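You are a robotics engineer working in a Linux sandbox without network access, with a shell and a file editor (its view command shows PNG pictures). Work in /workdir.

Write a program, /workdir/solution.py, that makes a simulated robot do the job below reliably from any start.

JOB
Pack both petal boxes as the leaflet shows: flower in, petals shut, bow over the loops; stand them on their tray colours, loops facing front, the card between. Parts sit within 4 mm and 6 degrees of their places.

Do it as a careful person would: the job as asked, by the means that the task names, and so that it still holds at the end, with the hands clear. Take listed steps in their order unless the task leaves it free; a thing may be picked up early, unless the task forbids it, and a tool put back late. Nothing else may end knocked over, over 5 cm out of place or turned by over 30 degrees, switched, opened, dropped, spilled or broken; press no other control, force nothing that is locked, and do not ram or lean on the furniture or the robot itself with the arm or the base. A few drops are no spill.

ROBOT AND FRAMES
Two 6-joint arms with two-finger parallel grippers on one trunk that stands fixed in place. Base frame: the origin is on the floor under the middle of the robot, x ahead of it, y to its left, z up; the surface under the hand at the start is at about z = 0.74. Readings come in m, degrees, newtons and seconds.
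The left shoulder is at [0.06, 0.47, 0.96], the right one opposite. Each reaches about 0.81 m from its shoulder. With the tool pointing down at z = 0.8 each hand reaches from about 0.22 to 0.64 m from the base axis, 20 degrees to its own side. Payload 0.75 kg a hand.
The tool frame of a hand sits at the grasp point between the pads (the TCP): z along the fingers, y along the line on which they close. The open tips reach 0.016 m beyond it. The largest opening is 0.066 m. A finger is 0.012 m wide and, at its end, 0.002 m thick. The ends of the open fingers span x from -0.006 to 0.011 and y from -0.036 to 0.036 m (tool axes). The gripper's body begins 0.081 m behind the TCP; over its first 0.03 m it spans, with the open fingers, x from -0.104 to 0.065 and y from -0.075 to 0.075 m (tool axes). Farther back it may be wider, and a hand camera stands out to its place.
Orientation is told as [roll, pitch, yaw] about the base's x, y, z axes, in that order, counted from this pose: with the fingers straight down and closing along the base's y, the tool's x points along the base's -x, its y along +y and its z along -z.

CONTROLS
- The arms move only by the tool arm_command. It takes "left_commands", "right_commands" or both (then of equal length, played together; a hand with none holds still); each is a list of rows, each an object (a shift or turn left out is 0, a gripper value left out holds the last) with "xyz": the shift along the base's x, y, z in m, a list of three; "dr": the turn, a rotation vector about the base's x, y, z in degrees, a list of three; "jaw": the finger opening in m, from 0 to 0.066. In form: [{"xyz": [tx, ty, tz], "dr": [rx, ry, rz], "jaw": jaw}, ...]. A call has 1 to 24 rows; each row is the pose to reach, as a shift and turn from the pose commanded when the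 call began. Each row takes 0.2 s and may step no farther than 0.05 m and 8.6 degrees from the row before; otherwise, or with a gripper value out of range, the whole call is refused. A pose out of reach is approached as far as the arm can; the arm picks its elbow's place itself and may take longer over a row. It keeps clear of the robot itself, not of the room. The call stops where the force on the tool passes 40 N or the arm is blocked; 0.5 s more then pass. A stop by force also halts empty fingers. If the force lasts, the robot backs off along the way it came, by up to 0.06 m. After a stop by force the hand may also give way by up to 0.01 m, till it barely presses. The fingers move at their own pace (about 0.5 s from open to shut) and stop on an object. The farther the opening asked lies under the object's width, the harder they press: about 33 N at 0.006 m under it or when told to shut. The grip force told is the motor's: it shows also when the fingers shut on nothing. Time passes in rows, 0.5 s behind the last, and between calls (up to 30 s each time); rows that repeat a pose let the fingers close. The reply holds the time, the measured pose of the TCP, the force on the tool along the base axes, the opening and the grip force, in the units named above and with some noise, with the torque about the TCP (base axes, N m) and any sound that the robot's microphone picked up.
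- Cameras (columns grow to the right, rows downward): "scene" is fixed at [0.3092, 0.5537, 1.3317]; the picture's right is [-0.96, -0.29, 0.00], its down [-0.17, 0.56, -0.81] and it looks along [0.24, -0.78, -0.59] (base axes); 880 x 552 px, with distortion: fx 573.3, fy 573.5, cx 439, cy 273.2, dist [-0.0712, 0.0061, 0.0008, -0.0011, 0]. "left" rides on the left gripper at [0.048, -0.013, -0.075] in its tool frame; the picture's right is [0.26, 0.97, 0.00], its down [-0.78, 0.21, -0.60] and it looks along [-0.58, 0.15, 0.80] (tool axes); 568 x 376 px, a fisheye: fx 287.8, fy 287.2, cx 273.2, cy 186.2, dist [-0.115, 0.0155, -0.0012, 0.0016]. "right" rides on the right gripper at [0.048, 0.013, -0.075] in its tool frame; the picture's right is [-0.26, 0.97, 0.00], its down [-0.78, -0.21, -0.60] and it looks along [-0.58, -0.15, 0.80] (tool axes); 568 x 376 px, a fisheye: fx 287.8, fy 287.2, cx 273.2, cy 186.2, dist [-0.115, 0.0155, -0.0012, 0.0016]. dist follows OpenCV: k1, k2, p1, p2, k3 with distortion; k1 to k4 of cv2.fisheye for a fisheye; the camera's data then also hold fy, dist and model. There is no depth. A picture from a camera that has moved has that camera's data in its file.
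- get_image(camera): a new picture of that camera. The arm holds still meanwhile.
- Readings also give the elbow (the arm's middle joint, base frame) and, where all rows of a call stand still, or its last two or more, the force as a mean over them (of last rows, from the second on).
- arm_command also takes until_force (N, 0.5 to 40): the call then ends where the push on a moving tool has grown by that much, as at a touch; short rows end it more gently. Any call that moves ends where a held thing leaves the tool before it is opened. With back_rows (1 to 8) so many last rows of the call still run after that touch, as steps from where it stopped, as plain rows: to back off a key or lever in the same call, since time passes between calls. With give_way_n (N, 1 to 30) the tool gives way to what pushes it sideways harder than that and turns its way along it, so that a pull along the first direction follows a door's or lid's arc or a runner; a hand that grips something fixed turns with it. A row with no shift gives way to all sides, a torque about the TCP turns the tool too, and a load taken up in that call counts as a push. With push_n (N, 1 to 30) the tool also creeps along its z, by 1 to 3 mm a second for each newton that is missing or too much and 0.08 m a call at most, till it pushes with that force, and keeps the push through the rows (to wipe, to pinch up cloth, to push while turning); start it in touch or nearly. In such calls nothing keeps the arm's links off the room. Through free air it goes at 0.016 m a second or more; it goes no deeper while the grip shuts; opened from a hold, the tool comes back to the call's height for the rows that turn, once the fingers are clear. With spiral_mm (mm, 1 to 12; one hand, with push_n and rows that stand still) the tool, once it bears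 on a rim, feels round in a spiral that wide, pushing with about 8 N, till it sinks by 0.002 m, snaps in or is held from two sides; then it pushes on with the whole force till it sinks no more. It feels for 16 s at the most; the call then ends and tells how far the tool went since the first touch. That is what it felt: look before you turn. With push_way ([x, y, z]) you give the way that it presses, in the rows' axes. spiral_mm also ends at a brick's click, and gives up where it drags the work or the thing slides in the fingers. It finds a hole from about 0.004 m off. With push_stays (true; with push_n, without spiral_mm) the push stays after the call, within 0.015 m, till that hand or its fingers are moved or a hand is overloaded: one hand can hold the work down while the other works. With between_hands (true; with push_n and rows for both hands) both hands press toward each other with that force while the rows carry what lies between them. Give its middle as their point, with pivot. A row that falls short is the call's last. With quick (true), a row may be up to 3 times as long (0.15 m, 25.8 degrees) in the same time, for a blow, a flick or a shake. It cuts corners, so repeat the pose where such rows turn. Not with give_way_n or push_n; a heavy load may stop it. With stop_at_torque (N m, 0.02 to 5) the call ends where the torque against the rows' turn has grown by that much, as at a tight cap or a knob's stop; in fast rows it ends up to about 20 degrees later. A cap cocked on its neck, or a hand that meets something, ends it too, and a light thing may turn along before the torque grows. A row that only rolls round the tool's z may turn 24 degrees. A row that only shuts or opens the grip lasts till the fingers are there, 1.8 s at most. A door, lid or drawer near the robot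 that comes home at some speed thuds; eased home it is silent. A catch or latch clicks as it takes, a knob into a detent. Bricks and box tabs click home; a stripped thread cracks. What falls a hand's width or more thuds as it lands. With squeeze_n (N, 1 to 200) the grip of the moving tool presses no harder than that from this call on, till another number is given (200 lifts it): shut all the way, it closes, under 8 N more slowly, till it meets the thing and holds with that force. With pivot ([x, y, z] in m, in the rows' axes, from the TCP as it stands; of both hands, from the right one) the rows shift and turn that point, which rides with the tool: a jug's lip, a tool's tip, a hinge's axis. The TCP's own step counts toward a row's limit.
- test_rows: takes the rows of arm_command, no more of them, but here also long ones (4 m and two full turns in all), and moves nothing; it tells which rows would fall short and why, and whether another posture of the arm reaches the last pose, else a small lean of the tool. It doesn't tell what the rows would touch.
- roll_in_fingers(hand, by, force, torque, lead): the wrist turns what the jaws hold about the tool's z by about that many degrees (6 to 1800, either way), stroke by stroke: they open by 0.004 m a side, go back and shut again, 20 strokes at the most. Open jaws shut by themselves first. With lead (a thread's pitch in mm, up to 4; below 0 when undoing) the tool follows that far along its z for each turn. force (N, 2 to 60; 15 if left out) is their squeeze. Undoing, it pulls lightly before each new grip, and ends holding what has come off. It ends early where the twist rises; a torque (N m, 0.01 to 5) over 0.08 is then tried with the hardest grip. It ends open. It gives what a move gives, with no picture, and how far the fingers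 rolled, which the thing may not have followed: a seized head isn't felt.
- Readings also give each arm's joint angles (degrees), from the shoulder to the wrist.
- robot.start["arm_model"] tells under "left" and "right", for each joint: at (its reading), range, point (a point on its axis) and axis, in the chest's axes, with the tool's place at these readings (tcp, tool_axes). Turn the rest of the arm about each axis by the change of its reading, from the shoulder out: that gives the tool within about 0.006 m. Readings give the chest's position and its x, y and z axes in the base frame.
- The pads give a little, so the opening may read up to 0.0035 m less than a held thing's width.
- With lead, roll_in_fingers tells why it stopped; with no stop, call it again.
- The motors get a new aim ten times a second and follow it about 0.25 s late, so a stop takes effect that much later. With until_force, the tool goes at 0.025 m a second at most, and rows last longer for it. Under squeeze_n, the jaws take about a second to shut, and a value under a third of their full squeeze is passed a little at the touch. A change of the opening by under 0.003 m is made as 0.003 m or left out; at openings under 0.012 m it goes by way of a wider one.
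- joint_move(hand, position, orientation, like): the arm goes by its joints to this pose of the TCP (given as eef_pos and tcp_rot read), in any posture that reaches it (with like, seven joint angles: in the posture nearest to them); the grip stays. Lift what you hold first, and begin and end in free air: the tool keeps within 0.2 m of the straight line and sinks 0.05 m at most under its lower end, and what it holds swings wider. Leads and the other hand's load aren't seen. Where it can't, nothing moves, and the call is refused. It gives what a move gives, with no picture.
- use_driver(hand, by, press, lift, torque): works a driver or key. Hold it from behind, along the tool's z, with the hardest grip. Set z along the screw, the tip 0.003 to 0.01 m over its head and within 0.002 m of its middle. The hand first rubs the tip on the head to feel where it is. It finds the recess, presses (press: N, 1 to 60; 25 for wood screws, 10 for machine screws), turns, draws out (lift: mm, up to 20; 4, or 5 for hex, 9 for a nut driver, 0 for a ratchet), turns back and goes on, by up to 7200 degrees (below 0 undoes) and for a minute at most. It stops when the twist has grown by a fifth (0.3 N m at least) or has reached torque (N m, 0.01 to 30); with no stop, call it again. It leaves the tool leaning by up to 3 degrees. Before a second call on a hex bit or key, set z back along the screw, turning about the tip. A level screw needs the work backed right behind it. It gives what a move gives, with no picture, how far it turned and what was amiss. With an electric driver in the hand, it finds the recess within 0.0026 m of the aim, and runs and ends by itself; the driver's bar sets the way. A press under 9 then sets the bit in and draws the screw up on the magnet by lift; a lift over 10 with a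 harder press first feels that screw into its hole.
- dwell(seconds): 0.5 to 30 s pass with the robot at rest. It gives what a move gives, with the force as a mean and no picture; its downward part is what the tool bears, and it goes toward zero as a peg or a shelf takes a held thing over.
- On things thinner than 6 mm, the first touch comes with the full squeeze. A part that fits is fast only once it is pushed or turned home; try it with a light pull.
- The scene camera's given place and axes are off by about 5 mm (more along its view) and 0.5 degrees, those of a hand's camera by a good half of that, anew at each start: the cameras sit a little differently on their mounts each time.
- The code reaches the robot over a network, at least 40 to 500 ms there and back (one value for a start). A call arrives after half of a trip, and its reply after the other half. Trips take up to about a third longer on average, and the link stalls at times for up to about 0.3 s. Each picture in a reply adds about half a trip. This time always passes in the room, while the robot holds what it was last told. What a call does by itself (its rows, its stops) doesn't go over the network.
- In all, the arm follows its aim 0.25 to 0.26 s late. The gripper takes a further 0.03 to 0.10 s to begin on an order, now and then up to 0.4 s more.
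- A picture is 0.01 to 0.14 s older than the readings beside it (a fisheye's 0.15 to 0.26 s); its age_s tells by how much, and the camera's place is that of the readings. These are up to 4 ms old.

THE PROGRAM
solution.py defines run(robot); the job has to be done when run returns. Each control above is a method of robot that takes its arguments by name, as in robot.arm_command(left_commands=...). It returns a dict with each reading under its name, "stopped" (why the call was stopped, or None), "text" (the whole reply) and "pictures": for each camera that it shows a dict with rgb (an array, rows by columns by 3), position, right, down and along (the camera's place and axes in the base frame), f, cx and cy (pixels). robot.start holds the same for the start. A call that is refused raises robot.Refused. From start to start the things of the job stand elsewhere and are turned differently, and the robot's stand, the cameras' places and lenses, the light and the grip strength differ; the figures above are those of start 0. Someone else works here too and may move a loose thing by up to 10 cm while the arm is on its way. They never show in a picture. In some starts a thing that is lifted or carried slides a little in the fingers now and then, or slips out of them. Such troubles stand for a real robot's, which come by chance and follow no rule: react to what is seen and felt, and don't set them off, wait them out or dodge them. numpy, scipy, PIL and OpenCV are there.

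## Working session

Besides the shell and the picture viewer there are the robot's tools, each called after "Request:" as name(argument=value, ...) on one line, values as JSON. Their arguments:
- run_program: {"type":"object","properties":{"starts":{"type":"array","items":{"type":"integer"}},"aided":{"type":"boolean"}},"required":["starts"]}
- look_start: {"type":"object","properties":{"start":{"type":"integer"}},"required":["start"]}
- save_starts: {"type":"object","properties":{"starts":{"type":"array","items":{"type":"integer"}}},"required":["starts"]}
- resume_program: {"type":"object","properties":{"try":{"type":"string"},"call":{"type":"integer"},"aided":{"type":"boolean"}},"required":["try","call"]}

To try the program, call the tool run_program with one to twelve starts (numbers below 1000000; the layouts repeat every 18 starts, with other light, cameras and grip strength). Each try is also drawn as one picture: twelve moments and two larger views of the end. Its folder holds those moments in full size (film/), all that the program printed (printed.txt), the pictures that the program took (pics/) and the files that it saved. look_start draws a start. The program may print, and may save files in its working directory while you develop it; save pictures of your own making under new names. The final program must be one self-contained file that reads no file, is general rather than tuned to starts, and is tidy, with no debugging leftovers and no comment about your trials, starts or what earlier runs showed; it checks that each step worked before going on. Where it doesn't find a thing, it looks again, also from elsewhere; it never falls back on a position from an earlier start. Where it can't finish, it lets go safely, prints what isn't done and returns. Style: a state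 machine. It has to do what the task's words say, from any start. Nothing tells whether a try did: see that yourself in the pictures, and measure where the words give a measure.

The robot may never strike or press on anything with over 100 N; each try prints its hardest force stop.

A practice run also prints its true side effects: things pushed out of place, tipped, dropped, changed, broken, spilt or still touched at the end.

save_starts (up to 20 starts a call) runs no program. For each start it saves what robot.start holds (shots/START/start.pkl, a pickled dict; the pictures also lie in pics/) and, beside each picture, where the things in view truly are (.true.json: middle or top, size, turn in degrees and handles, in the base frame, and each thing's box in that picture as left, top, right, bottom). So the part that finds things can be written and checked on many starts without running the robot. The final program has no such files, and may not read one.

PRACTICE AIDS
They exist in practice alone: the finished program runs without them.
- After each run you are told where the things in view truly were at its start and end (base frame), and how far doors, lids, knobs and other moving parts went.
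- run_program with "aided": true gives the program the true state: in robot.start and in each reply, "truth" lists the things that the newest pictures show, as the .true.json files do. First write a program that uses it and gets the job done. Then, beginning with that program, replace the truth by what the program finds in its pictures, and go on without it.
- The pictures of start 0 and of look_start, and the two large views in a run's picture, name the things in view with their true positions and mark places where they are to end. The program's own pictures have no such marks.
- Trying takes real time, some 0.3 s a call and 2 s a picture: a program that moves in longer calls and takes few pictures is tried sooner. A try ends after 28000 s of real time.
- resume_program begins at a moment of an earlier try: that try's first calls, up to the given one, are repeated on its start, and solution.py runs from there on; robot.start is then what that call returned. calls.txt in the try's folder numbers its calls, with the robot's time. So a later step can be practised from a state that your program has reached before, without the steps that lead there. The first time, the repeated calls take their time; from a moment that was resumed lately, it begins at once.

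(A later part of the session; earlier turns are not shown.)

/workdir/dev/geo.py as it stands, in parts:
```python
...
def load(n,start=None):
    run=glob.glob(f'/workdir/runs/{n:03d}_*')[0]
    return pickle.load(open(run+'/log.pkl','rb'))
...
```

```bash
cd /workdir; cat src/b_vision.py
```

```text
# ---------------------------------------------------------------- pictures

# Colours as (log red/green, log blue/green), counted from those of the table's wood.
HUES = {"wood": (0, 0), "green": (-0.36, 0.17), "pink": (0.01, 0.39), "green felt": (-0.65, 0), "pink felt": (0.5, 0.57),
        "peony": (0, 0.77), "rose": (-0.12, -0.3), "bow": (-1.0, -0.28), "grey": (-0.18, 0.3)}
HUE_INDEX = {name: i for i, name in enumerate(HUES)}
HAND_CAMERA = {
    "left": (np.array([0.0481, -0.0127, -0.0748]),
             squared([[0.2561, -0.7755, -0.5771], [0.9667, 0.2056, 0.1527], [0, -0.5969, 0.8023]])),
    "right": (np.array([0.0481, 0.0127, -0.0748]),
              squared([[-0.2561, -0.7755, -0.5771], [0.9667, -0.2056, -0.1527], [0, -0.5969, 0.8023]]))}


def sample(image, uv):
    uv = np.clip(uv, -100, 5000).astype(np.float32)
    return cv2.remap(image, uv[..., 0], uv[..., 1], cv2.INTER_LINEAR, borderMode=cv2.BORDER_CONSTANT, borderValue=0)


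class Lens:
    def __init__(self, picture):
        self.fisheye = picture["model"] == "fisheye"
        self.f = np.array([picture["f"], picture["fy"]])
        self.centre = np.array([picture["cx"], picture["cy"]])
        self.dist = picture["dist"]
        height, width = picture["rgb"].shape[:2]
        self.grid = self.rays(np.stack(np.meshgrid(np.arange(width), np.arange(height)), -1)).astype(np.float32)

    def _spread(self, t):
        d, t2 = self.dist, t * t
        return 1 + t2 * (d[0] + t2 * (d[1] + t2 * (d[2] + t2 * d[3])))

    def _warp(self, x, y):
        d, r2 = self.dist, x * x + y * y
        k = 1 + r2 * (d[0] + r2 * (d[1] + r2 * d[4]))
        return np.stack([x * k + 2 * d[2] * x * y + d[3] * (r2 + 2 * x * x),
                         y * k + d[2] * (r2 + 2 * y * y) + 2 * d[3] * x * y], -1)

    def project(self, points, pose):
        X = (points - pose[0]) @ pose[1]
        if self.fisheye:
            r = np.hypot(X[..., 0], X[..., 1]) + 1e-12
            t = np.arctan2(r, X[..., 2])
            return X[..., :2] * (t * self._spread(t) / r)[..., None] * self.f + self.centre
        flat = np.clip(X[..., :2] / np.maximum(X[..., 2:], 1e-3), -1.5, 1.5)
        return self._warp(flat[..., 0], flat[..., 1]) * self.f + self.centre

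    def rays(self, uv):
        seen = (np.asarray(uv, float) - self.centre) / self.f
        if self.fisheye:
            t = bent = np.linalg.norm(seen, axis=-1, keepdims=True) + 1e-12
            for _ in range(12):
                t = bent / self._spread(t)
            return np.concatenate([seen / bent * np.sin(t), np.cos(t)], -1)
        flat = seen
        for _ in range(8):
            flat = flat + seen - self._warp(flat[..., 0], flat[..., 1])
        rays = np.concatenate([flat, np.ones_like(flat[..., :1])], -1)
        return rays / np.linalg.norm(rays, axis=-1, keepdims=True)


def on_level(pose, rays, z=TABLE):
    """Where the rays of a camera meet a level plane."""
    d = rays @ pose[1].T
    return pose[0] + d * ((z - pose[0][2]) / np.minimum(d[..., 2], -1e-3))[..., None]


class View:
    """A picture whose pixels are sorted by colour."""

    def __init__(self, camera, picture, lens, arm=None, wood=None):
        self.camera, self.lens = camera, lens
        self.q, self.width = (arm.q, arm.width) if arm else (None, None)
        self.told = np.array(picture["position"]), squared(np.transpose([picture[k] for k in ("right", "down", "along")]))
        self.rgb = cv2.GaussianBlur(picture["rgb"].astype(np.float32), (0, 0), 0.7)
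        log = np.log(self.rgb + 4)
        colour = np.stack([log[..., 0] - log[..., 1], log[..., 2] - log[..., 1], log[..., 1]], -1)
        X, few = on_level(self.told, lens.grid[::4, ::4]), colour[::4, ::4]
        table = ((X[..., 0] > 0.22) & (X[..., 0] < 0.68) & (np.abs(X[..., 1]) < 0.6) & (few[..., 2] > 4)
                 & (few[..., 0] > 0.08) & (few[..., 1] < -0.24) & (few[..., 1] > -0.55))
        self.wood = np.median(few[table], 0) if table.sum() > 300 or wood is None else wood
        self.hue, self.light = colour[..., :2] - self.wood[:2], colour[..., 2] - self.wood[2]
        self.kind = ((self.hue[:, :, None] - np.float32(list(HUES.values()))) ** 2).sum(-1).argmin(-1)
        pale = np.isin(self.kind, [HUE_INDEX[name] for name in ("grey", "pink", "green")])
        self.dark = (self.light < -0.62) & pale | (self.light < -1.2) & (self.kind != HUE_INDEX["bow"]) | (self.light < -2)

    def mask(self, *names):
        return np.isin(self.kind, [HUE_INDEX[name] for name in names]) & ~self.dark

    def refine(self, points, normals):
        """Move edge points to where the colour is halfway between its two sides."""
        colours = sample(self.rgb, points[:, None] + normals[:, None] * np.linspace(-2.5, 2.5, 11)[:, None])
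        change = colours[:, :1] - colours[:, -1:]
        share = np.clip(((colours - colours[:, -1:]) * change).sum(-1) / ((change * change).sum(-1) + 1e-6), 0, 1)
        return points + normals * ((share[:, 1:] + share[:, :-1]).sum(1) / 4 - 2.5)[:, None]

    def normals(self, points, tangents, pose):
        uv = self.lens.project(points, pose)
        along = self.lens.project(points + 0.01 * tangents, pose) - uv
        return uv, along[:, ::-1] * [1, -1] / (np.linalg.norm(along, axis=1, keepdims=True) + 1e-12)

    def draw(self, quads, pose, zoom=1):
        image = np.zeros(np.multiply(self.dark.shape, zoom), np.uint8)
        for quad in np.round((self.lens.project(quads, pose) * zoom + (zoom - 1) / 2) * 8).astype(np.int32):
            cv2.fillConvexPoly(image, quad, 255, 8, 3)
        return image

    def match(self, shape, pose, mask, reach, hidden=None):
        """Pair the outline of a shape with edges of the mask, up to reach pixels away.

        Gives the indices of the shape's points, the edge points, the normals, and how many points are in sight.
        """
        quads, points, tangents = shape
        uv, n = self.normals(points, tangents, pose)
        filled = sample(self.draw(quads, pose, 2), (uv[:, None] + n[:, None] * np.array([-2.2, -0.9, 0.9, 2.2])[:, None]) * 2 + 0.5) > 128
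        outward, inward = (filled == [1, 1, 0, 0]).all(1), (filled == [0, 0, 1, 1]).all(1)
        n[inward] *= -1
        index = np.nonzero(outward | inward)[0]
        if not len(index):
            return index, uv[:0], n[:0], 0
        uv, n, k = uv[index], n[index], np.arange(-reach - 3, reach + 4.0)
        line = uv[:, None] + n[:, None] * k[:, None]
        inside = sample(mask.astype(np.float32), line)
        clear = sample((~self.dark if hidden is None else ~self.dark & ~hidden).astype(np.float32), line)
        span = len(k) - 6
        clear = np.min([clear[:, i:i + span] for i in range(7)], 0) > 0.7
        step = clear * sum(inside[:, i:i + span] - inside[:, i + 4:i + 4 + span] for i in range(3)) / 3
        best = (step - 0.3 * np.abs(k[3:-3]) / reach).argmax(1)
        good = step[np.arange(len(best)), best] > 0.6
        edge = self.refine(uv + n * k[3:-3][best][:, None], n)
        return index[good], edge[good], n[good], int((good | clear[:, reach]).sum())


# ---------------------------------------------------------------- shapes: (quads, edge points, their tangents)

def strip(a, b, across=0):
    """The surface between two polylines."""
    a, b = np.asarray(a, float), np.asarray(b, float)
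    points = [(a[:-1] + a[1:]) / 2, (b[:-1] + b[1:]) / 2] + [a + (b - a) * (i + 0.5) / across for i in range(across)]
    tangents = [a[1:] - a[:-1], b[1:] - b[:-1]] + [b - a] * across
    return np.stack([a[:-1], a[1:], b[1:], b[:-1]], 1), np.vstack(points), np.vstack(tangents)


def joined(shapes):
    return tuple(np.concatenate(part) for part in zip(*shapes))


def placed(shape, R, p):
    return shape[0] @ R.T + p, shape[1] @ R.T + p, shape[2] @ R.T


def outline(corners, per_side):
    corners = np.asarray(corners, float)
    t = np.linspace(0, len(corners), len(corners) * per_side + 1)
    return np.stack([np.interp(t, np.arange(len(corners) + 1), np.append(c, c[0])) for c in corners.T], 1)


def rectangle(half_x, half_y, z, per_side=6):
    return outline([[half_x, half_y, z], [-half_x, half_y, z], [-half_x, -half_y, z], [half_x, -half_y, z]], per_side)


def petal_shape(height, knots, inward, half_width):
    """A shut petal from its profile in mm; x runs inward from the crease and z up."""
    t = np.linspace(0, 1, 17)
    edge = np.c_[CubicSpline(knots, inward)(t), PchipInterpolator(knots, half_width)(t), t * height] / 1000
    return strip(edge, edge * [1, -1, 1], 5)


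CIRCLE = np.array([[0, np.sin(t), np.cos(t)] for t in np.linspace(0, 2 * np.pi, 25)])
CREASE = np.array([0.028, 0, 0.0007])
RING, RING_RADIUS = np.array([0.0265, 0, 0.0701]), 0.0139
SIDE_PETAL = petal_shape(51.8, [0, 0.15, 0.3, 0.45, 0.6, 0.75, 0.88, 0.96, 1], [0, 0, 0.3, 1, 2.6, 5.5, 9.9, 14, 16.7],
                         [26.6, 26.1, 25.7, 24.8, 23.3, 20.1, 15.4, 9.7, 5.5])
LOOP_PETAL = joined([petal_shape(62.9, [0, 0.15, 0.3, 0.45, 0.6, 0.75, 0.88, 1], [0, -0.8, -0.5, 0.8, 4, 10, 18.4, 28.9],
                                 [26.5, 26.5, 26.1, 24.7, 21.5, 16, 9.6, 4]),
                     strip(RING + CIRCLE * RING_RADIUS, RING + CIRCLE * 0.0073)])
BOX_FLOOR = (rectangle(0.028, 0.028, 0.0007, 1)[None, :4], np.zeros((0, 3)), np.zeros((0, 3)))


def petal_frame(k, angle):
    """Axes and origin of a petal in its box; petals 0 and 2, on the box's x, carry the loops."""
    return Rz(90 * k) @ Ry(angle) @ np.diag([-1.0, 1, 1]), Rz(90 * k) @ CREASE


def box_shape(v):
    """v: x, y, yaw, z and the four petals' angles."""
    petals = [placed(SIDE_PETAL if k % 2 else LOOP_PETAL, *petal_frame(k, v[4 + k])) for k in range(4)]
    return placed(joined(petals + [BOX_FLOOR]), Rz(v[2]), np.array([v[0], v[1], v[3]]))


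def make_bow():
    slot, collar = (0.00285, 0.01525), (0.00825, 0.0205)
    rings = [rectangle(*size, z) for size, z in ((slot, 0), (slot, BOW_HEIGHT), (collar, BOW_HEIGHT), (collar, 0))]
    parts = [strip(rings[i - 1], rings[i]) for i in range(4)]
    out = (1 - CIRCLE[::2, 2:]) / 2
    rise = UP * (0.0065 + 0.0058 * CIRCLE[::2, 1:2] * (0.55 + 0.75 * out))
    near, far = (np.array(a) + out * (np.array(b) - a) + rise
                 for a, b in (([0.009, 0.002, 0], [0.0265, 0.009, 0]), ([0.0055, 0.008, 0], [0.0195, 0.0205, 0])))
    parts += [strip(near * [i, j, 1], far * [i, j, 1], 3) for i in (-1, 1) for j in (-1, 1)]
    knots = [strip(CIRCLE[::3, [2, 1, 0]] * 0.0038 + [x, 0, 0.006], np.tile([x, 0, 0.006], (9, 1))) for x in (-0.008, 0.008)]
    return joined(parts + knots)


BOW_HEIGHT = 0.012
BOW = make_bow()
POCKET_AT, POCKET_HALF, POCKET_FLOOR, TRAY_TOP = 0.09, 0.0297, 0.007, 0.018


def bow_shape(v):
    """v: x, y, yaw, z; the slot runs along the bow's y."""
    return placed(BOW, Rz(v[2]), np.array([v[0], v[1], v[3]]))


# ---------------------------------------------------------------- the fingers, seen by their own camera

def finger_edges(width):
    """Points on the outlines of both fingers, their tangents, and a point inside the finger for each."""
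    lines = (([8.79, 0, 15.9], [-1.34, 0, 15.88], np.linspace(0.25, 0.75, 5)),
             ([-1.34, 0, 15.88], [-22.31, 5.33, -48], np.linspace(0.06, 0.6, 16)),
             ([9.07, 1.86, 14.13], [20.41, 23.05, -39.5], np.linspace(0.06, 0.7, 16)))
    side = np.array([0, width / 2, 0])
    points = np.vstack([a + np.subtract(b, a) * t[:, None] for a, b, t in lines]) / 1000 + side
    tangents = np.vstack([np.tile(np.subtract(b, a), (len(t), 1)) for a, b, t in lines]) / 1000
    inner = np.tile(side + [0.004, 0.005, -0.008], (len(points), 1))
    return [np.vstack([part, part * [1, -1, 1]]) for part in (points, tangents, inner)]


def mounted(hand, mount):
    return HAND_CAMERA[hand][0] + mount[:3], turn(mount[3:]) @ HAND_CAMERA[hand][1]


def find_mount(view):
    """How the camera sits on its hand, from the outline of the open fingers."""
    spread = np.array([0.003] * 3 + [0.25] * 3)
    points, tangents, inner = finger_edges(view.width)
    z = np.zeros(6)
    for reach in (25, 20, 12, 8, 5, 3, 3):
        pose = mounted(view.camera, z * spread)
        uv, n = view.normals(points, tangents, pose)
        n *= np.sign(((uv - view.lens.project(inner, pose)) * n).sum(1))[:, None]
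        k = np.arange(-reach - 2, reach + 3.0)
        red = sample(view.rgb[..., 0], uv[:, None] + n[:, None] * k[:, None])
        rise = (red[:, 4:] + red[:, 3:-1] - red[:, 1:-3] - red[:, :-4]) / 2 * (red[:, :-4] < 95)
        good = rise.max(1) > 30
        edge = view.refine(uv + n * k[2:-2][rise.argmax(1)][:, None], n)

        def misses(z):
            return ((view.lens.project(points, mounted(view.camera, z * spread)) - edge) * n).sum(1)[good]
        r = misses(z)
        J = np.transpose([(misses(z + 1e-3 * e) - r) / 1e-3 for e in np.eye(6)])
        w = 1 / (max(reach / 3, 0.7) ** 2 + r * r)
        z = z - np.linalg.solve((J.T * w) @ J + np.eye(6), (J.T * w) @ r + z)
    return z * spread, int((np.abs(r) < 0.7).sum())


# ---------------------------------------------------------------- what is known of the arms and the things

class World:
    """A Kalman filter over the cameras' and joints' errors and the things' places, fed with outlines."""

    WOBBLE = [0.0006] * 3 + [0.15] * 3     # what a hand's pose differs by from picture to picture

    def __init__(self):
        self.at, self.x, self.P = {}, np.zeros(0), np.zeros((0, 0))
        self.put("wobble", np.zeros(6), self.WOBBLE)
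        self.put("scene", np.zeros(6), [0.005] * 3 + [0.5] * 3)
        for hand in SIDE:
            self.put(hand, np.zeros(6), [0.8, 0.7, 0.7, 1.8, 1.8, 1.8])
            self.put(hand + " mount", np.zeros(6), [0.003] * 3 + [0.3] * 3)

    def __getitem__(self, name):
        return self.x[self.at[name]].copy()

    def __contains__(self, name):
        return name in self.at

    def put(self, name, value, spread):
        if name not in self.at:
            self.at[name] = np.arange(len(value)) + len(self.x)
            self.x, self.P = np.pad(self.x, (0, len(value))), np.pad(self.P, (0, len(value)))
        i = self.at[name]
        self.x[i] = value
        self.P[i], self.P[:, i] = 0, 0
        self.P[i, i] = np.square(spread)

    def loosen(self, name, spread):
        i = self.at[name]
        self.P[i, i] += np.square(spread)

    def spread(self, name):
        return np.sqrt(np.diag(self.P)[self.at[name]])

    def camera(self, view, x=None):
        x = self.x if x is None else x
        if view.camera == "scene":
            error = x[self.at["scene"]]
            return view.told[0] + error[:3], turn(error[3:]) @ view.told[1]
        p, R = forward(view.camera, view.q + x[self.at[view.camera]])
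        wobble = x[self.at["wobble"]]
        p, R = p + wobble[:3], turn(wobble[3:]) @ R
        at, axes = mounted(view.camera, x[self.at[view.camera + " mount"]])
        return p + R @ at, R @ axes

    def fit(self, view, parts, reaches=(10, 6, 4, 3, 3)):
        """Fit parts (name, shape of its values, matcher) to a view; gives the new state and each part's score."""
        self.put("wobble", np.zeros(6), self.WOBBLE)
        lens_names = ["scene"] if view.camera == "scene" else ["wobble", view.camera, view.camera + " mount"]
        lens_index = np.concatenate([self.at[name] for name in lens_names])
        index = np.unique(np.concatenate([lens_index] + [self.at[name] for name, _, _ in parts]))
        scale = np.sqrt(np.diag(self.P))[index]
        prior = np.linalg.inv(self.P[np.ix_(index, index)] / np.outer(scale, scale) + 1e-9 * np.eye(len(index)))
        x, scores = self.x.copy(), {}
        for reach in reaches:
            pose = self.camera(view, x)
            nudged = {i: x + 1e-3 * s * (np.arange(len(x)) == i) for i, s in zip(index, scale)}
            poses = {i: self.camera(view, nudged[i]) for i in lens_index}
            rs, Js = [], []
            for name, shape_of, matcher in parts:
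                shape = shape_of(x[self.at[name]])
                which, edge, normals, in_sight = matcher(view, shape, pose, reach)
                points = shape[1][which]
                uv = view.lens.project(points, pose)
                J = np.zeros((len(which), len(index)))
                for column, i in enumerate(index):
                    if i in poses:
                        J[:, column] = ((view.lens.project(points, poses[i]) - uv) * normals).sum(1) / 1e-3
                    elif i in self.at[name]:
                        moved = shape_of(nudged[i][self.at[name]])[1][which]
                        J[:, column] = ((view.lens.project(moved, pose) - uv) * normals).sum(1) / 1e-3
                rs.append(((uv - edge) * normals).sum(1))
                Js.append(J)
                good, seen = scores.get(name, (0, 0)) if reach is None else (0, 0)
                scores[name] = (good + int((np.abs(rs[-1]) < 1.3).sum()), seen + in_sight)
            r, J = np.concatenate(rs), np.vstack(Js)
            now, step, soft = (x - self.x)[index] / scale, np.zeros(len(index)), max(0.6, reach / 6)
            for _ in range(5):
                w = 1 / (9 * (soft ** 2 + (r + J @ step) ** 2))
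                information = (J.T * w) @ J + prior
                step = -np.linalg.solve(information, (J.T * w) @ r + prior @ now)
            x[index] += step * scale
        change = (x - self.x)[index] / scale
        gain = (self.P[:, index] / scale) @ prior
        P = self.P - gain @ (np.linalg.inv(prior) - np.linalg.inv(information)) @ gain.T
        return self.x + gain @ change, (P + P.T) / 2, scores, float(change @ prior @ change)


def by_colour(*names, hidden=None):
    return lambda view, shape, pose, reach: view.match(shape, pose, view.mask(*names), reach, hidden)
```

```bash
cd /workdir; cat dev/x.py; cat dev/e15.py; cat mk.sh; cat dev/sheet.py
```

```text
# ---- experiment helpers
import pickle
np.set_printoptions(precision=2,suppress=True,linewidth=200)
LOG=[]; TRUTH={}
def _truth(r):
    for t in r.get('truth',[]) or []:
        n=t['name']
        if n=='ribbon bow':
            ks=[k for k in TRUTH if k.startswith('bow')]; d=[np.linalg.norm(np.array(TRUTH[k]['centre'])-t['centre']) for k in ks]
            n=ks[int(np.argmin(d))] if len(ks)==2 or (d and min(d)<0.01) else 'bow%d'%len(ks)
        TRUTH[n]=t
class Spy:
    def __init__(s,robot):
        s.r=robot; s.start=robot.start; s.Refused=robot.Refused; s.last=robot.start; s.n=0; _truth(robot.start)
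        LOG.append(('start',{k:v for k,v in robot.start.items() if k!='text'}))
    def __getattr__(s,name):
        f=getattr(s.r,name)
        def call(**kw):
            r=f(**kw); s.n+=1; _truth(r)
            if name=='get_image': LOG.append(('pic',kw['camera'],'c%d'%s.n,r['pictures'][kw['camera']],{k:v for k,v in s.last.items() if k not in('pictures','text','truth')},dict(TRUTH)))
            elif 'left_eef_pos' in r:
                s.last=r; LOG.append(('move',{k:v for k,v in r.items() if k not in('pictures','text')},name,kw))
                extra={k:v for k,v in r.items() if k not in s.start and 'allow a turn' not in k and 'mean force' not in k and k!='truth'}
                if extra or r['stopped']: print('  call',s.n,'stopped',r['stopped'],extra)
            return r
        return call
def save(): pickle.dump(LOG,open('log.pkl','wb'))
def petals(col):
    x=TRUTH[col+' favour box']; out=[None]*4
    for n in ('left','right','front loop','back loop'):
        t=TRUTH.get(f'{col} box {n} petal')
        if t: out[int(round((heading(np.subtract(t['pivot'],x['centre']))-x['yaw'])/90))%4]=t['now']
    return out
def st(col,tag=''):
    x=TRUTH[col+' favour box']; print(tag,'box',x['centre'],x['yaw'],x['tilt'],'petals',petals(col))
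def tbox(col):
    x=TRUTH[col+' favour box']; return np.r_[x['centre'][:2],x['yaw'],x['centre'][2],[72 if a is None else a for a in petals(col)]]
class X:
    def __init__(s,robot):
        s.robot=Spy(robot); s.arms=Arms(s.robot); s.w=World(); s.lens={}
    def view(s,cam,p=None):
        if p is None: p=s.robot.get_image(camera=cam)['pictures'][cam]
        if cam not in s.lens: s.lens[cam]=Lens(p)
        return View(cam,p,s.lens[cam],s.arms.arm.get(cam))
    def mount(s,v):
        m,n=find_mount(v); s.w.put(v.camera+' mount',m,[.0006]*3+[.15]*3); print('mount',v.camera,m*[1e3,1e3,1e3,1,1,1],n)
    def fit(s,v,parts,reaches=(10,6,4,3,3)):
        s.w.x,s.w.P,sc,m=s.w.fit(v,parts,reaches)
        for h in SIDE: s.arms[h].offset=s.w[h]
        print('  fit',v.camera,sc,'%.0f'%m)
    def boxes(s,v,cols=('green','pink'),reaches=(10,6,4,3,3)): s.fit(v,[(c+' box',box_shape,by_colour(c)) for c in cols],reaches)
    def jump(s,h,p,R,flip=0):
        q=postures(h,np.array(p,float),R)[flip]; assert within_limits(q),q; return s.arms.jump(h,q)
def look_pose(h,target,R,dist,up=0.12):
    c,A=HAND_CAMERA[h]; d=A[:,2]-up*A[:,1]; return np.array(target)-R@(c+d/np.linalg.norm(d)*dist)
def at_tip(tip,R,side=0.): return np.asarray(tip,float)-R@(TIP+[0,side,0]),R
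def bframe(v): return np.array([v[0],v[1],v[3]]),Rz(v[2])
def ppoint(u,H,th):
    a=np.radians(th); return np.array([28-u*np.cos(a)+H*np.sin(a),0,.7+u*np.sin(a)+H*np.cos(a)])/1000
def err(x,h,goal):
    p,R=x.arms[h].pose; return (p-goal[0])*1000,turn_of(R@goal[1].T)
def go(x,h,p,R,jaw=None,step=0.04,settle=False,**kw):
    p=np.array(p,float); r=x.arms.move(h,(p,R,jaw),step=step,**kw)
    if settle: x.arms.settle({h:(p,R)})
    return r
def transit(x,h,p,R,flip=None):
    a=x.arms[h]; p=np.array(p,float)
    if flip is None and a.joint_path(between(a.pose,(p,R),.03,6)) is not None: return go(x,h,p,R)
    qs=[q for q in postures(h,p,R) if within_limits(q)]
    q=min(qs,key=lambda q:np.abs(q-a.q).sum()) if flip is None else postures(h,p,R)[flip]
    return x.arms.jump(h,q)
def calib(x,col,others=True):
    for h in SIDE: x.mount(x.view(h,x.robot.start['pictures'][h]))
    x.jump('left',[.3,.27,1.0],pointing(-30,0)); x.jump('right',[.3,-.27,1.0],pointing(30,0))
    for h in SIDE: x.robot.get_image(camera=h)
    for c in('green','pink'): x.w.put(c+' box',tbox(c),[.002,.002,1,1e-4,.3,.3,.3,.3])
    g=np.r_[x.w[col+' box'][:2],.76]
    for h,s in SIDE.items():
        base=heading(g-shoulder(h))
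        for k,R in enumerate((pointing(base,0),pointing(base+s*45,35,s*90),pointing(base-s*30,10,-s*50))):
            transit(x,h,look_pose(h,g,R,.21),R); x.boxes(x.view(h),reaches=(30,25,20,14,10,6,4,3,3) if k==0 else (14,10,6,4,3,3))
        transit(x,h,[.3,-.3*s,1.0],pointing(30*s,0))
    print('off',x.w['left'],x.w['right'],(x.w[col+' box']-tbox(col))[:3]*[1e3,1e3,1])
def dump(x,fn): pickle.dump((x.w.at,x.w.x,x.w.P,{h:(a.command,a.learnt) for h,a in x.arms.arm.items()},dict(TRUTH),x.robot.n),open(fn,'wb')); print('DUMP',fn,x.robot.n)
def undump(x,fn):
    x.w.at,x.w.x,x.w.P,A,T,n=pickle.load(open(fn,'rb'))
    for k,t in T.items(): TRUTH.setdefault(k,t)
    for k in('bow0','bow1'):
        if k in T: TRUTH[k]=T[k]
    for h in A: x.arms[h].command,x.arms[h].learnt=A[h]; x.arms[h].offset=x.w[h]
    x.robot.n=n
def run(robot):
    x=X(robot)
    try: main(x)
    finally: save()
def main(x):
    A=x.arms; col='green'; calib(x,col); h='left'; dump(x,'d0.pkl')
    v=x.w['green box']; o,Z=bframe(v); target=np.array([.33,.05,TABLE])
    k=max((1,3),key=lambda k:-(Z@Rz(90*k))[0,0]); out=v[2]+90*k          # the petal nearer the robot
    spin=wrap(180-out)
    R=max((pointing(out+180,15,r) for r in(90,-90)),key=lambda R:-abs(postures(h,*at_tip(o+Rz(out)@ppoint(8.5,44,72),R))[0][5]))
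    tip=o+Rz(out)@ppoint(8.5,44,72)
    transit(x,h,*at_tip(tip-R[:,2]*.09,R)); x.boxes(x.view(h),('green',))
    o,Z=bframe(x.w['green box']); tip=o+Rz(out)@ppoint(9.5,44,72)
    go(x,h,*at_tip(tip-R[:,2]*.025,R),jaw=.02); print('err',err(x,h,at_tip(tip-R[:,2]*.025,R)))
    go(x,h,*at_tip(tip,R),step=.008); print('err',err(x,h,at_tip(tip,R))); st(col,'down')
    A.jaw(h,0,squeeze_n=10); st(col,'pinched %.4f'%A[h].width); x.view(h); x.view('scene')
    go(x,h,*at_tip(tip+UP*.04,R),step=.01); st(col,'lifted'); x.view(h); x.view('scene')
    R2=Rz(spin)@R; tip2=target+Rz(spin)@(tip-o)
    go(x,h,*at_tip(tip2+UP*.04,R2),step=.02); st(col,'carried')
    go(x,h,*at_tip(tip2,R2),step=.01); st(col,'set')
    A.jaw(h,.02); st(col,'open'); go(x,h,*at_tip(tip2-R2[:,2]*.09,R2),jaw=None); st(col,'away')
    x.w.put('green box',np.r_[target[:2],v[2]+spin,TABLE,[72]*4],[.005,.005,4,1e-4,5,5,5,5]); A.jaw(h,OPEN); x.boxes(x.view(h),('green',),(20,14,10,6,4,3,3)); print(x.w['green box'],tbox(col))
    # rose
    c=np.array(TRUTH['yellow wax rose']['centre']); R=pointing(-40,0); c[2]=TABLE+.007
    transit(x,h,*at_tip(c+UP*.1,R)); go(x,h,*at_tip(c,R),step=.015); A.jaw(h,0,squeeze_n=6); print('rose',A[h].width)
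    o,Z=bframe(x.w['green box']); go(x,h,*at_tip(c+UP*.1,R)); go(x,h,*at_tip(o+UP*.1,R)); go(x,h,*at_tip(o+UP*.009,R),step=.015); A.jaw(h,.046)
    go(x,h,*at_tip(o+UP*.12,R)); A.jaw(h,OPEN); st(col,'rose in'); print(TRUTH['yellow wax rose']['centre']); x.view(h); dump(x,'d1.pkl')
#!/bin/bash
# ./mk.sh dev/eN.py -> experiment ; ./mk.sh -> final
cd /workdir
if [ -n "$1" ]; then cat src/a_core.py src/b_vision.py dev/x.py "$@" > solution.py; else cat src/*.py > solution.py; fi
python3 -c "import ast;ast.parse(open('solution.py').read())"
import sys,cv2,pickle,numpy as np,glob
def sheet(ims,cols,fn='/workdir/tmp/s.png',scale=1.0):
    h=max(i.shape[0] for i in ims); w=max(i.shape[1] for i in ims)
    rows=(len(ims)+cols-1)//cols
    g=np.zeros((rows*h,cols*w,3),np.uint8)
    for k,i in enumerate(ims):
        g[k//cols*h:k//cols*h+i.shape[0],k%cols*w:k%cols*w+i.shape[1]]=i
    if scale!=1: g=cv2.resize(g,None,fx=scale,fy=scale,interpolation=cv2.INTER_CUBIC if scale>1 else cv2.INTER_AREA)
    cv2.imwrite(fn,g)
def rundir(a):
    n,_,s=a.partition(':')
    return sorted(glob.glob(f'/workdir/runs/{int(n):03d}_start{s or "*"}'))[0]
if __name__=='__main__':
    L=[e for e in pickle.load(open(rundir(sys.argv[1])+'/log.pkl','rb')) if e[0]=='pic']
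    idx=eval(sys.argv[2]); cols=int(sys.argv[3]); sc=float(sys.argv[4]) if len(sys.argv)>4 else 1
    ims=[]
    for i in idx:
        if i>=len(L): break
        im=np.ascontiguousarray(L[i][3]['rgb'][:,:,::-1])
        if im.shape[1]>600 and len(sys.argv)<=5: im=cv2.resize(im,(568,356),interpolation=cv2.INTER_AREA)
        if len(sys.argv)>5:
            x0,y0,x1,y1=eval(sys.argv[5]); im=np.ascontiguousarray(im[y0:y1,x0:x1])
        cv2.putText(im,f'{i} {L[i][2]}',(3,14),0,0.5,(0,255,255),1); ims.append(im)
    sheet(ims,cols,scale=sc); print(len(L))
```

View /workdir/start0/pics/000_scene.png

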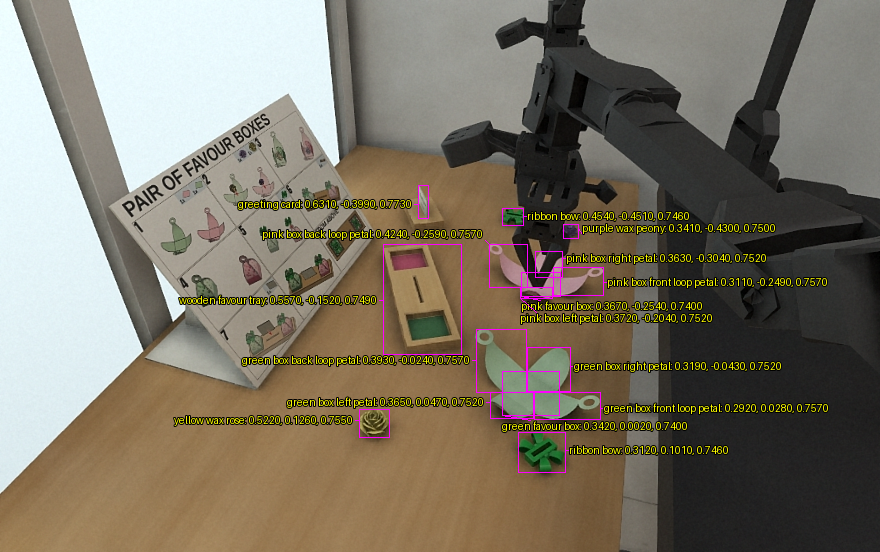

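```bash
cd /workdir; ls runs; ls tmp | head -100; cat shots/9/*.true.json 2>/dev/null | head -5; ls shots/9 shots/9/pics; python3 -c "
import json
for t in json.load(open('shots/9/pics/000_scene.true.json'))[:40] if isinstance(json.load(open('shots/9/pics/000_scene.true.json')),list) else json.load(open('shots/9/pics/000_scene.true.json')).items(): print(t)
" | cut -c1-420
```

```text
002_start0
003_start0
004_start0
005_start0
006_start0
007_start0
008_start0
009_start0
010_start4
011_start0
012_start0
013_start0
014_start0
014_start5
014_start7
015_start9
D.pkl
a1.py
a2.py
a3.py
a4.py
b1.py
boxz.npy
c1.py
f1.py
f2.py
f3.py
f4.py
k1.py
lay.pkl
lay.py
leaf.png
p1.py
p2.py
p3.py
plot.py
poses.pkl
s.png
s1.png
scenes0.png
scenes1.png
scenes2.png
t.py
t1.py
z.py
shots/9:
pics
start.pkl

shots/9/pics:
000_left.json
000_left.png
000_left.true.json
000_right.json
000_right.png
000_right.true.json
000_scene.json
000_scene.png
000_scene.true.json
('time_s', 0.0)
('things', [{'name': 'wooden favour tray', 'centre': [0.51, -0.004, 0.749], 'size': [0.265, 0.082, 0.018], 'yaw': -80.0, 'tilt': 0, 'foot_top_z': [0.74, 0.758], 'box': [285, 224, 364, 353]}, {'name': 'green favour box', 'centre': [0.374, -0.015, 0.74], 'size': [0.056, 0.056, 0.001], 'yaw': 61.0, 'tilt': 0, 'foot_top_z': [0.74, 0.741], 'box': [385, 277, 434, 314]}, {'name': 'yellow wax rose', 'centre': [0.258, 0.172, 
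```

View /workdir/tmp/leaf.png

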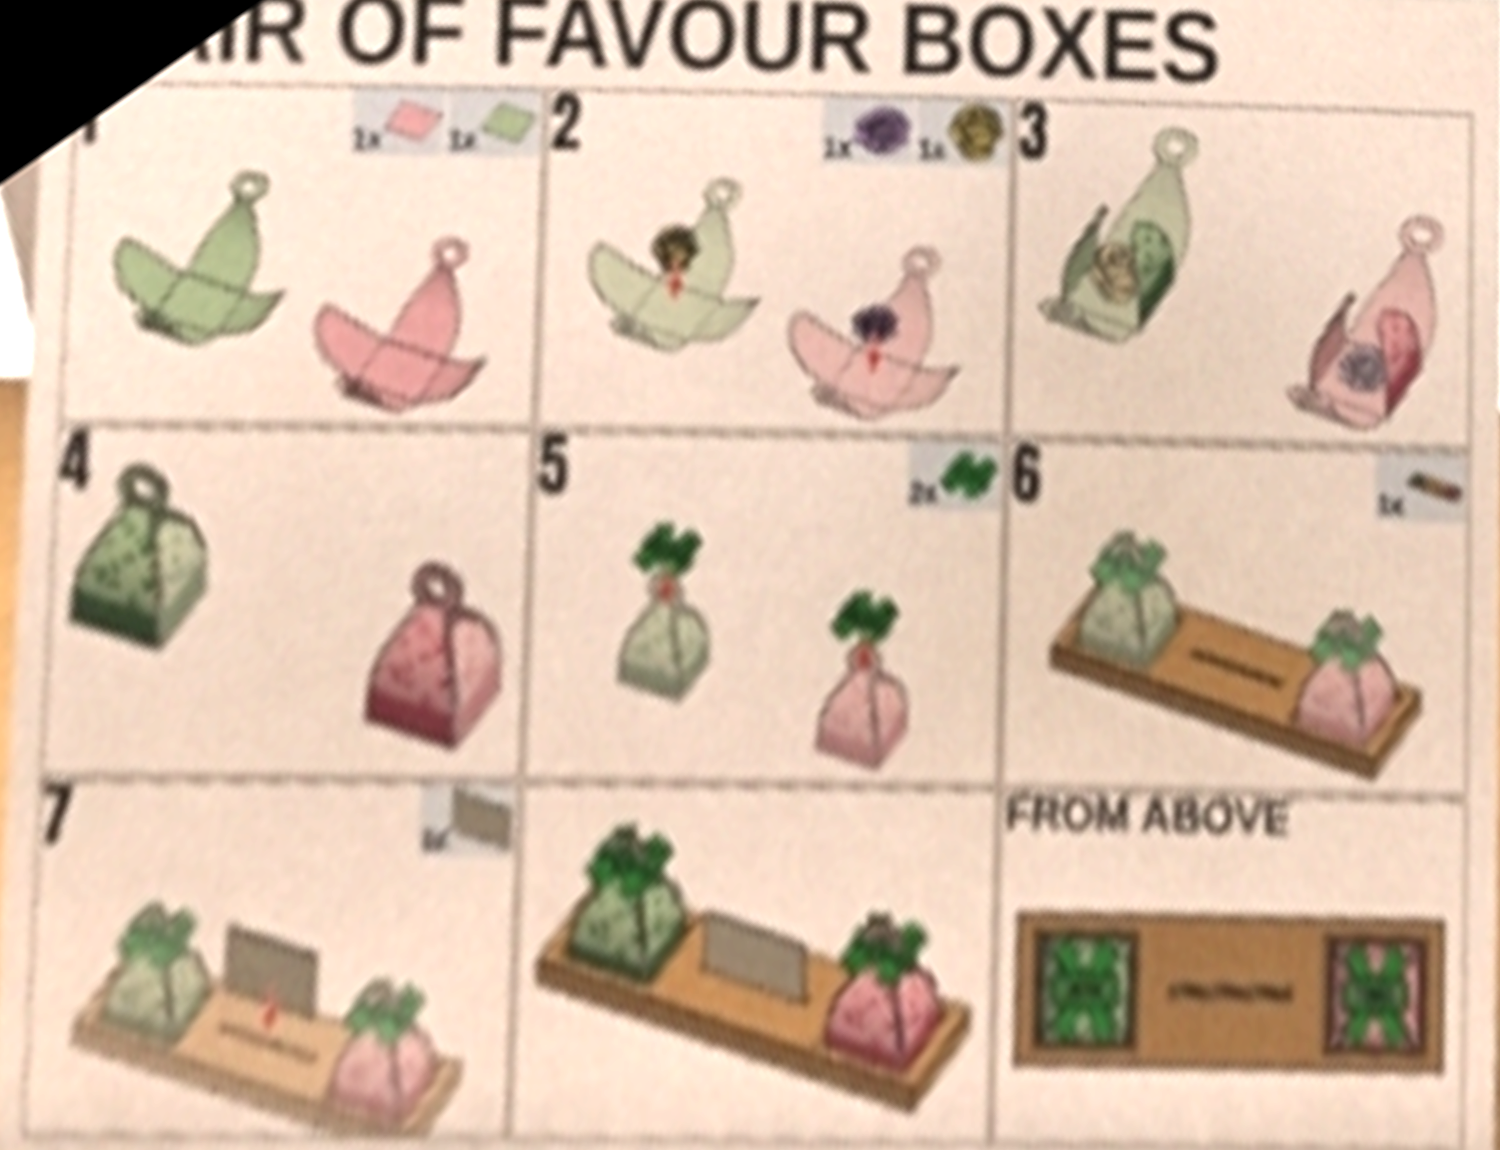

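```bash
cd /workdir; python3 -c "
import json
for t in json.load(open('shots/9/pics/000_scene.true.json'))['things']: print(t)
" | cut -c1-520; ls runs/015_start9 runs/015_start9/film; tail -30 runs/015_start9/printed.txt
```

```text
{'name': 'wooden favour tray', 'centre': [0.51, -0.004, 0.749], 'size': [0.265, 0.082, 0.018], 'yaw': -80.0, 'tilt': 0, 'foot_top_z': [0.74, 0.758], 'box': [285, 224, 364, 353]}
{'name': 'green favour box', 'centre': [0.374, -0.015, 0.74], 'size': [0.056, 0.056, 0.001], 'yaw': 61.0, 'tilt': 0, 'foot_top_z': [0.74, 0.741], 'box': [385, 277, 434, 314]}
{'name': 'yellow wax rose', 'centre': [0.258, 0.172, 0.755], 'size': [0.038, 0.037, 0.03], 'yaw': -19.0, 'tilt': 0, 'foot_top_z': [0.74, 0.77], 'box': [442, 389, 470, 415]}
{'name': 'ribbon bow', 'centre': [0.438, 0.282, 0.746], 'size': [0.055, 0.042, 0.013], 'yaw': 169.0, 'tilt': 0, 'foot_top_z': [0.74, 0.753], 'box': [286, 430, 328, 469]}
{'name': 'pink favour box', 'centre': [0.398, -0.227, 0.74], 'size': [0.056, 0.056, 0.001], 'yaw': 99.0, 'tilt': 0, 'foot_top_z': [0.74, 0.741], 'box': [410, 198, 441, 220]}
{'name': 'purple wax peony', 'centre': [0.394, -0.398, 0.75], 'size': [0.038, 0.037, 0.02], 'yaw': -135.0, 'tilt': 0, 'foot_top_z': [0.74, 0.76]}
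{'name': 'ribbon bow', 'centre': [0.259, -0.261, 0.746], 'size': [0.055, 0.042, 0.013], 'yaw': 107.0, 'tilt': 0, 'foot_top_z': [0.74, 0.753], 'box': [489, 195, 514, 216]}
{'name': 'greeting card', 'centre': [0.519, -0.218, 0.773], 'size': [0.07, 0.001, 0.05], 'yaw': -95.0, 'tilt': 0, 'foot_top_z': [0.748, 0.798], 'box': [352, 168, 369, 207]}
{'name': 'pink box front loop petal', 'centre': [0.407, -0.283, 0.757], 'handles': [[0.409, -0.295, 0.763]], 'moves': 'turns', 'axis': [0.99, 0.15, 0.0], 'pivot': [0.402, -0.255, 0.741], 'now': 72.1, 'shut_open': [0.0, 70.0], 'box': [413, 155, 441, 200]}
{'name': 'pink box left petal', 'centre': [0.348, -0.235, 0.752], 'handles': [[0.33, -0.238, 0.764]], 'moves': 'turns', 'axis': [0.15, -0.99, 0.0], 'pivot': [0.37, -0.231, 0.741], 'now': 72.2, 'shut_open': [0.0, 70.0], 'box': [439, 196, 464, 219]}
{'name': 'pink box right petal', 'centre': [0.448, -0.219, 0.752], 'handles': [[0.466, -0.217, 0.764]], 'moves': 'turns', 'axis': [-0.15, 0.99, 0.0], 'pivot': [0.426, -0.223, 0.741], 'now': 72.2, 'shut_open': [0.0, 70.0], 'box': [386, 192, 412, 217]}
{'name': 'pink box back loop petal', 'centre': [0.389, -0.171, 0.757], 'handles': [[0.387, -0.159, 0.763]], 'moves': 'turns', 'axis': [-0.99, -0.15, 0.0], 'pivot': [0.394, -0.199, 0.741], 'now': 72.1, 'shut_open': [0.0, 70.0], 'box': [410, 218, 438, 226]}
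{'name': 'card holder', 'centre': [0.519, -0.218, 0.75], 'size': [0.1, 0.06, 0.02], 'yaw': -95.0, 'tilt': 0, 'foot_top_z': [0.74, 0.76], 'box': [336, 177, 386, 222]}
{'name': 'green box left petal', 'centre': [0.33, 0.009, 0.752], 'handles': [[0.314, 0.018, 0.764]], 'moves': 'turns', 'axis': [-0.48, -0.88, 0.0], 'pivot': [0.349, -0.001, 0.741], 'now': 72.2, 'shut_open': [0.0, 70.0], 'box': [410, 294, 447, 316]}
{'name': 'green box back loop petal', 'centre': [0.401, 0.035, 0.757], 'handles': [[0.407, 0.045, 0.763]], 'moves': 'turns', 'axis': [-0.88, 0.48, 0.0], 'pivot': [0.387, 0.01, 0.741], 'now': 72.1, 'shut_open': [0.0, 70.0], 'box': [360, 296, 410, 318]}
{'name': 'green box front loop petal', 'centre': [0.346, -0.065, 0.757], 'handles': [[0.341, -0.075, 0.763]], 'moves': 'turns', 'axis': [0.88, -0.48, 0.0], 'pivot': [0.36, -0.039, 0.741], 'now': 72.1, 'shut_open': [0.0, 70.0], 'box': [410, 239, 453, 293]}
runs/015_start9:
calls.txt
d0.pkl
d1.pkl
film
film.png
log.pkl
pics
printed.txt
solution.py

runs/015_start9/film:
00_0s.png
01_7s.png
02_16s.png
03_31s.png
04_38s.png
05_44s.png
06_46s.png
07_49s.png
08_54s.png
09_66s.png
10_71s.png
11_76s.png
mount left [-0.36  2.49  3.49 -0.09 -0.05  0.01] 67
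mount right [-1.02  1.84  1.72 -0.11 -0.06  0.04] 70
  fit left {'green box': (208, 214), 'pink box': (134, 143)} 8
  fit left {'green box': (174, 185), 'pink box': (118, 141)} 1
  fit left {'green box': (208, 219), 'pink box': (113, 115)} 4
  fit right {'green box': (202, 208), 'pink box': (103, 103)} 4
  fit right {'green box': (213, 224), 'pink box': (18, 19)} 7
  fit right {'green box': (129, 129), 'pink box': (48, 52)} 4
off [ 0.9   0.49 -0.48 -3.75  0.59  1.29] [ 0.05 -0.39  0.57  1.88 -2.57 -1.65] [1.23 3.65 0.42]
DUMP d0.pkl 18
  fit left {'green box': (199, 199)} 0
err (array([1.02, 0.93, 0.59]), array([-0.1 ,  0.13, -0.09]))
err (array([-0.08, -0.6 ,  0.11]), array([0.05, 0.1 , 0.  ]))
down box [0.374, -0.015, 0.74] 61.0 0 petals [72.1, 72.2, 72.1, 72.2]
pinched 0.0014 box [0.376, -0.016, 0.74] 61.0 0 petals [71.9, 69.5, 71.9, 72.5]
lifted box [0.371, -0.011, 0.766] 61.0 20 petals [71.8, 84.0, 71.8, 72.6]
carried box [0.325, 0.049, 0.766] 90.0 20 petals [71.8, 84.0, 71.7, 72.6]
set box [0.328, 0.049, 0.74] 90.0 0 petals [71.7, 66.5, 71.7, 72.7]
open box [0.328, 0.049, 0.74] 90.0 0 petals [71.7, 66.7, 71.7, 72.7]
away box [0.328, 0.049, 0.74] 90.0 0 petals [71.7, 66.7, 71.7, 72.7]
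  fit left {'green box': (204, 206)} 1
[ 0.33  0.05 89.98  0.74 71.81 67.12 72.09 72.92] [ 0.33  0.05 90.    0.74 71.7  66.7  71.7  72.7 ]
rose 0.0362
rose in box [0.328, 0.049, 0.74] 90.0 0 petals [71.7, 66.7, 71.7, 72.7]
[0.331, 0.048, 0.756]
DUMP d1.pkl 44
```

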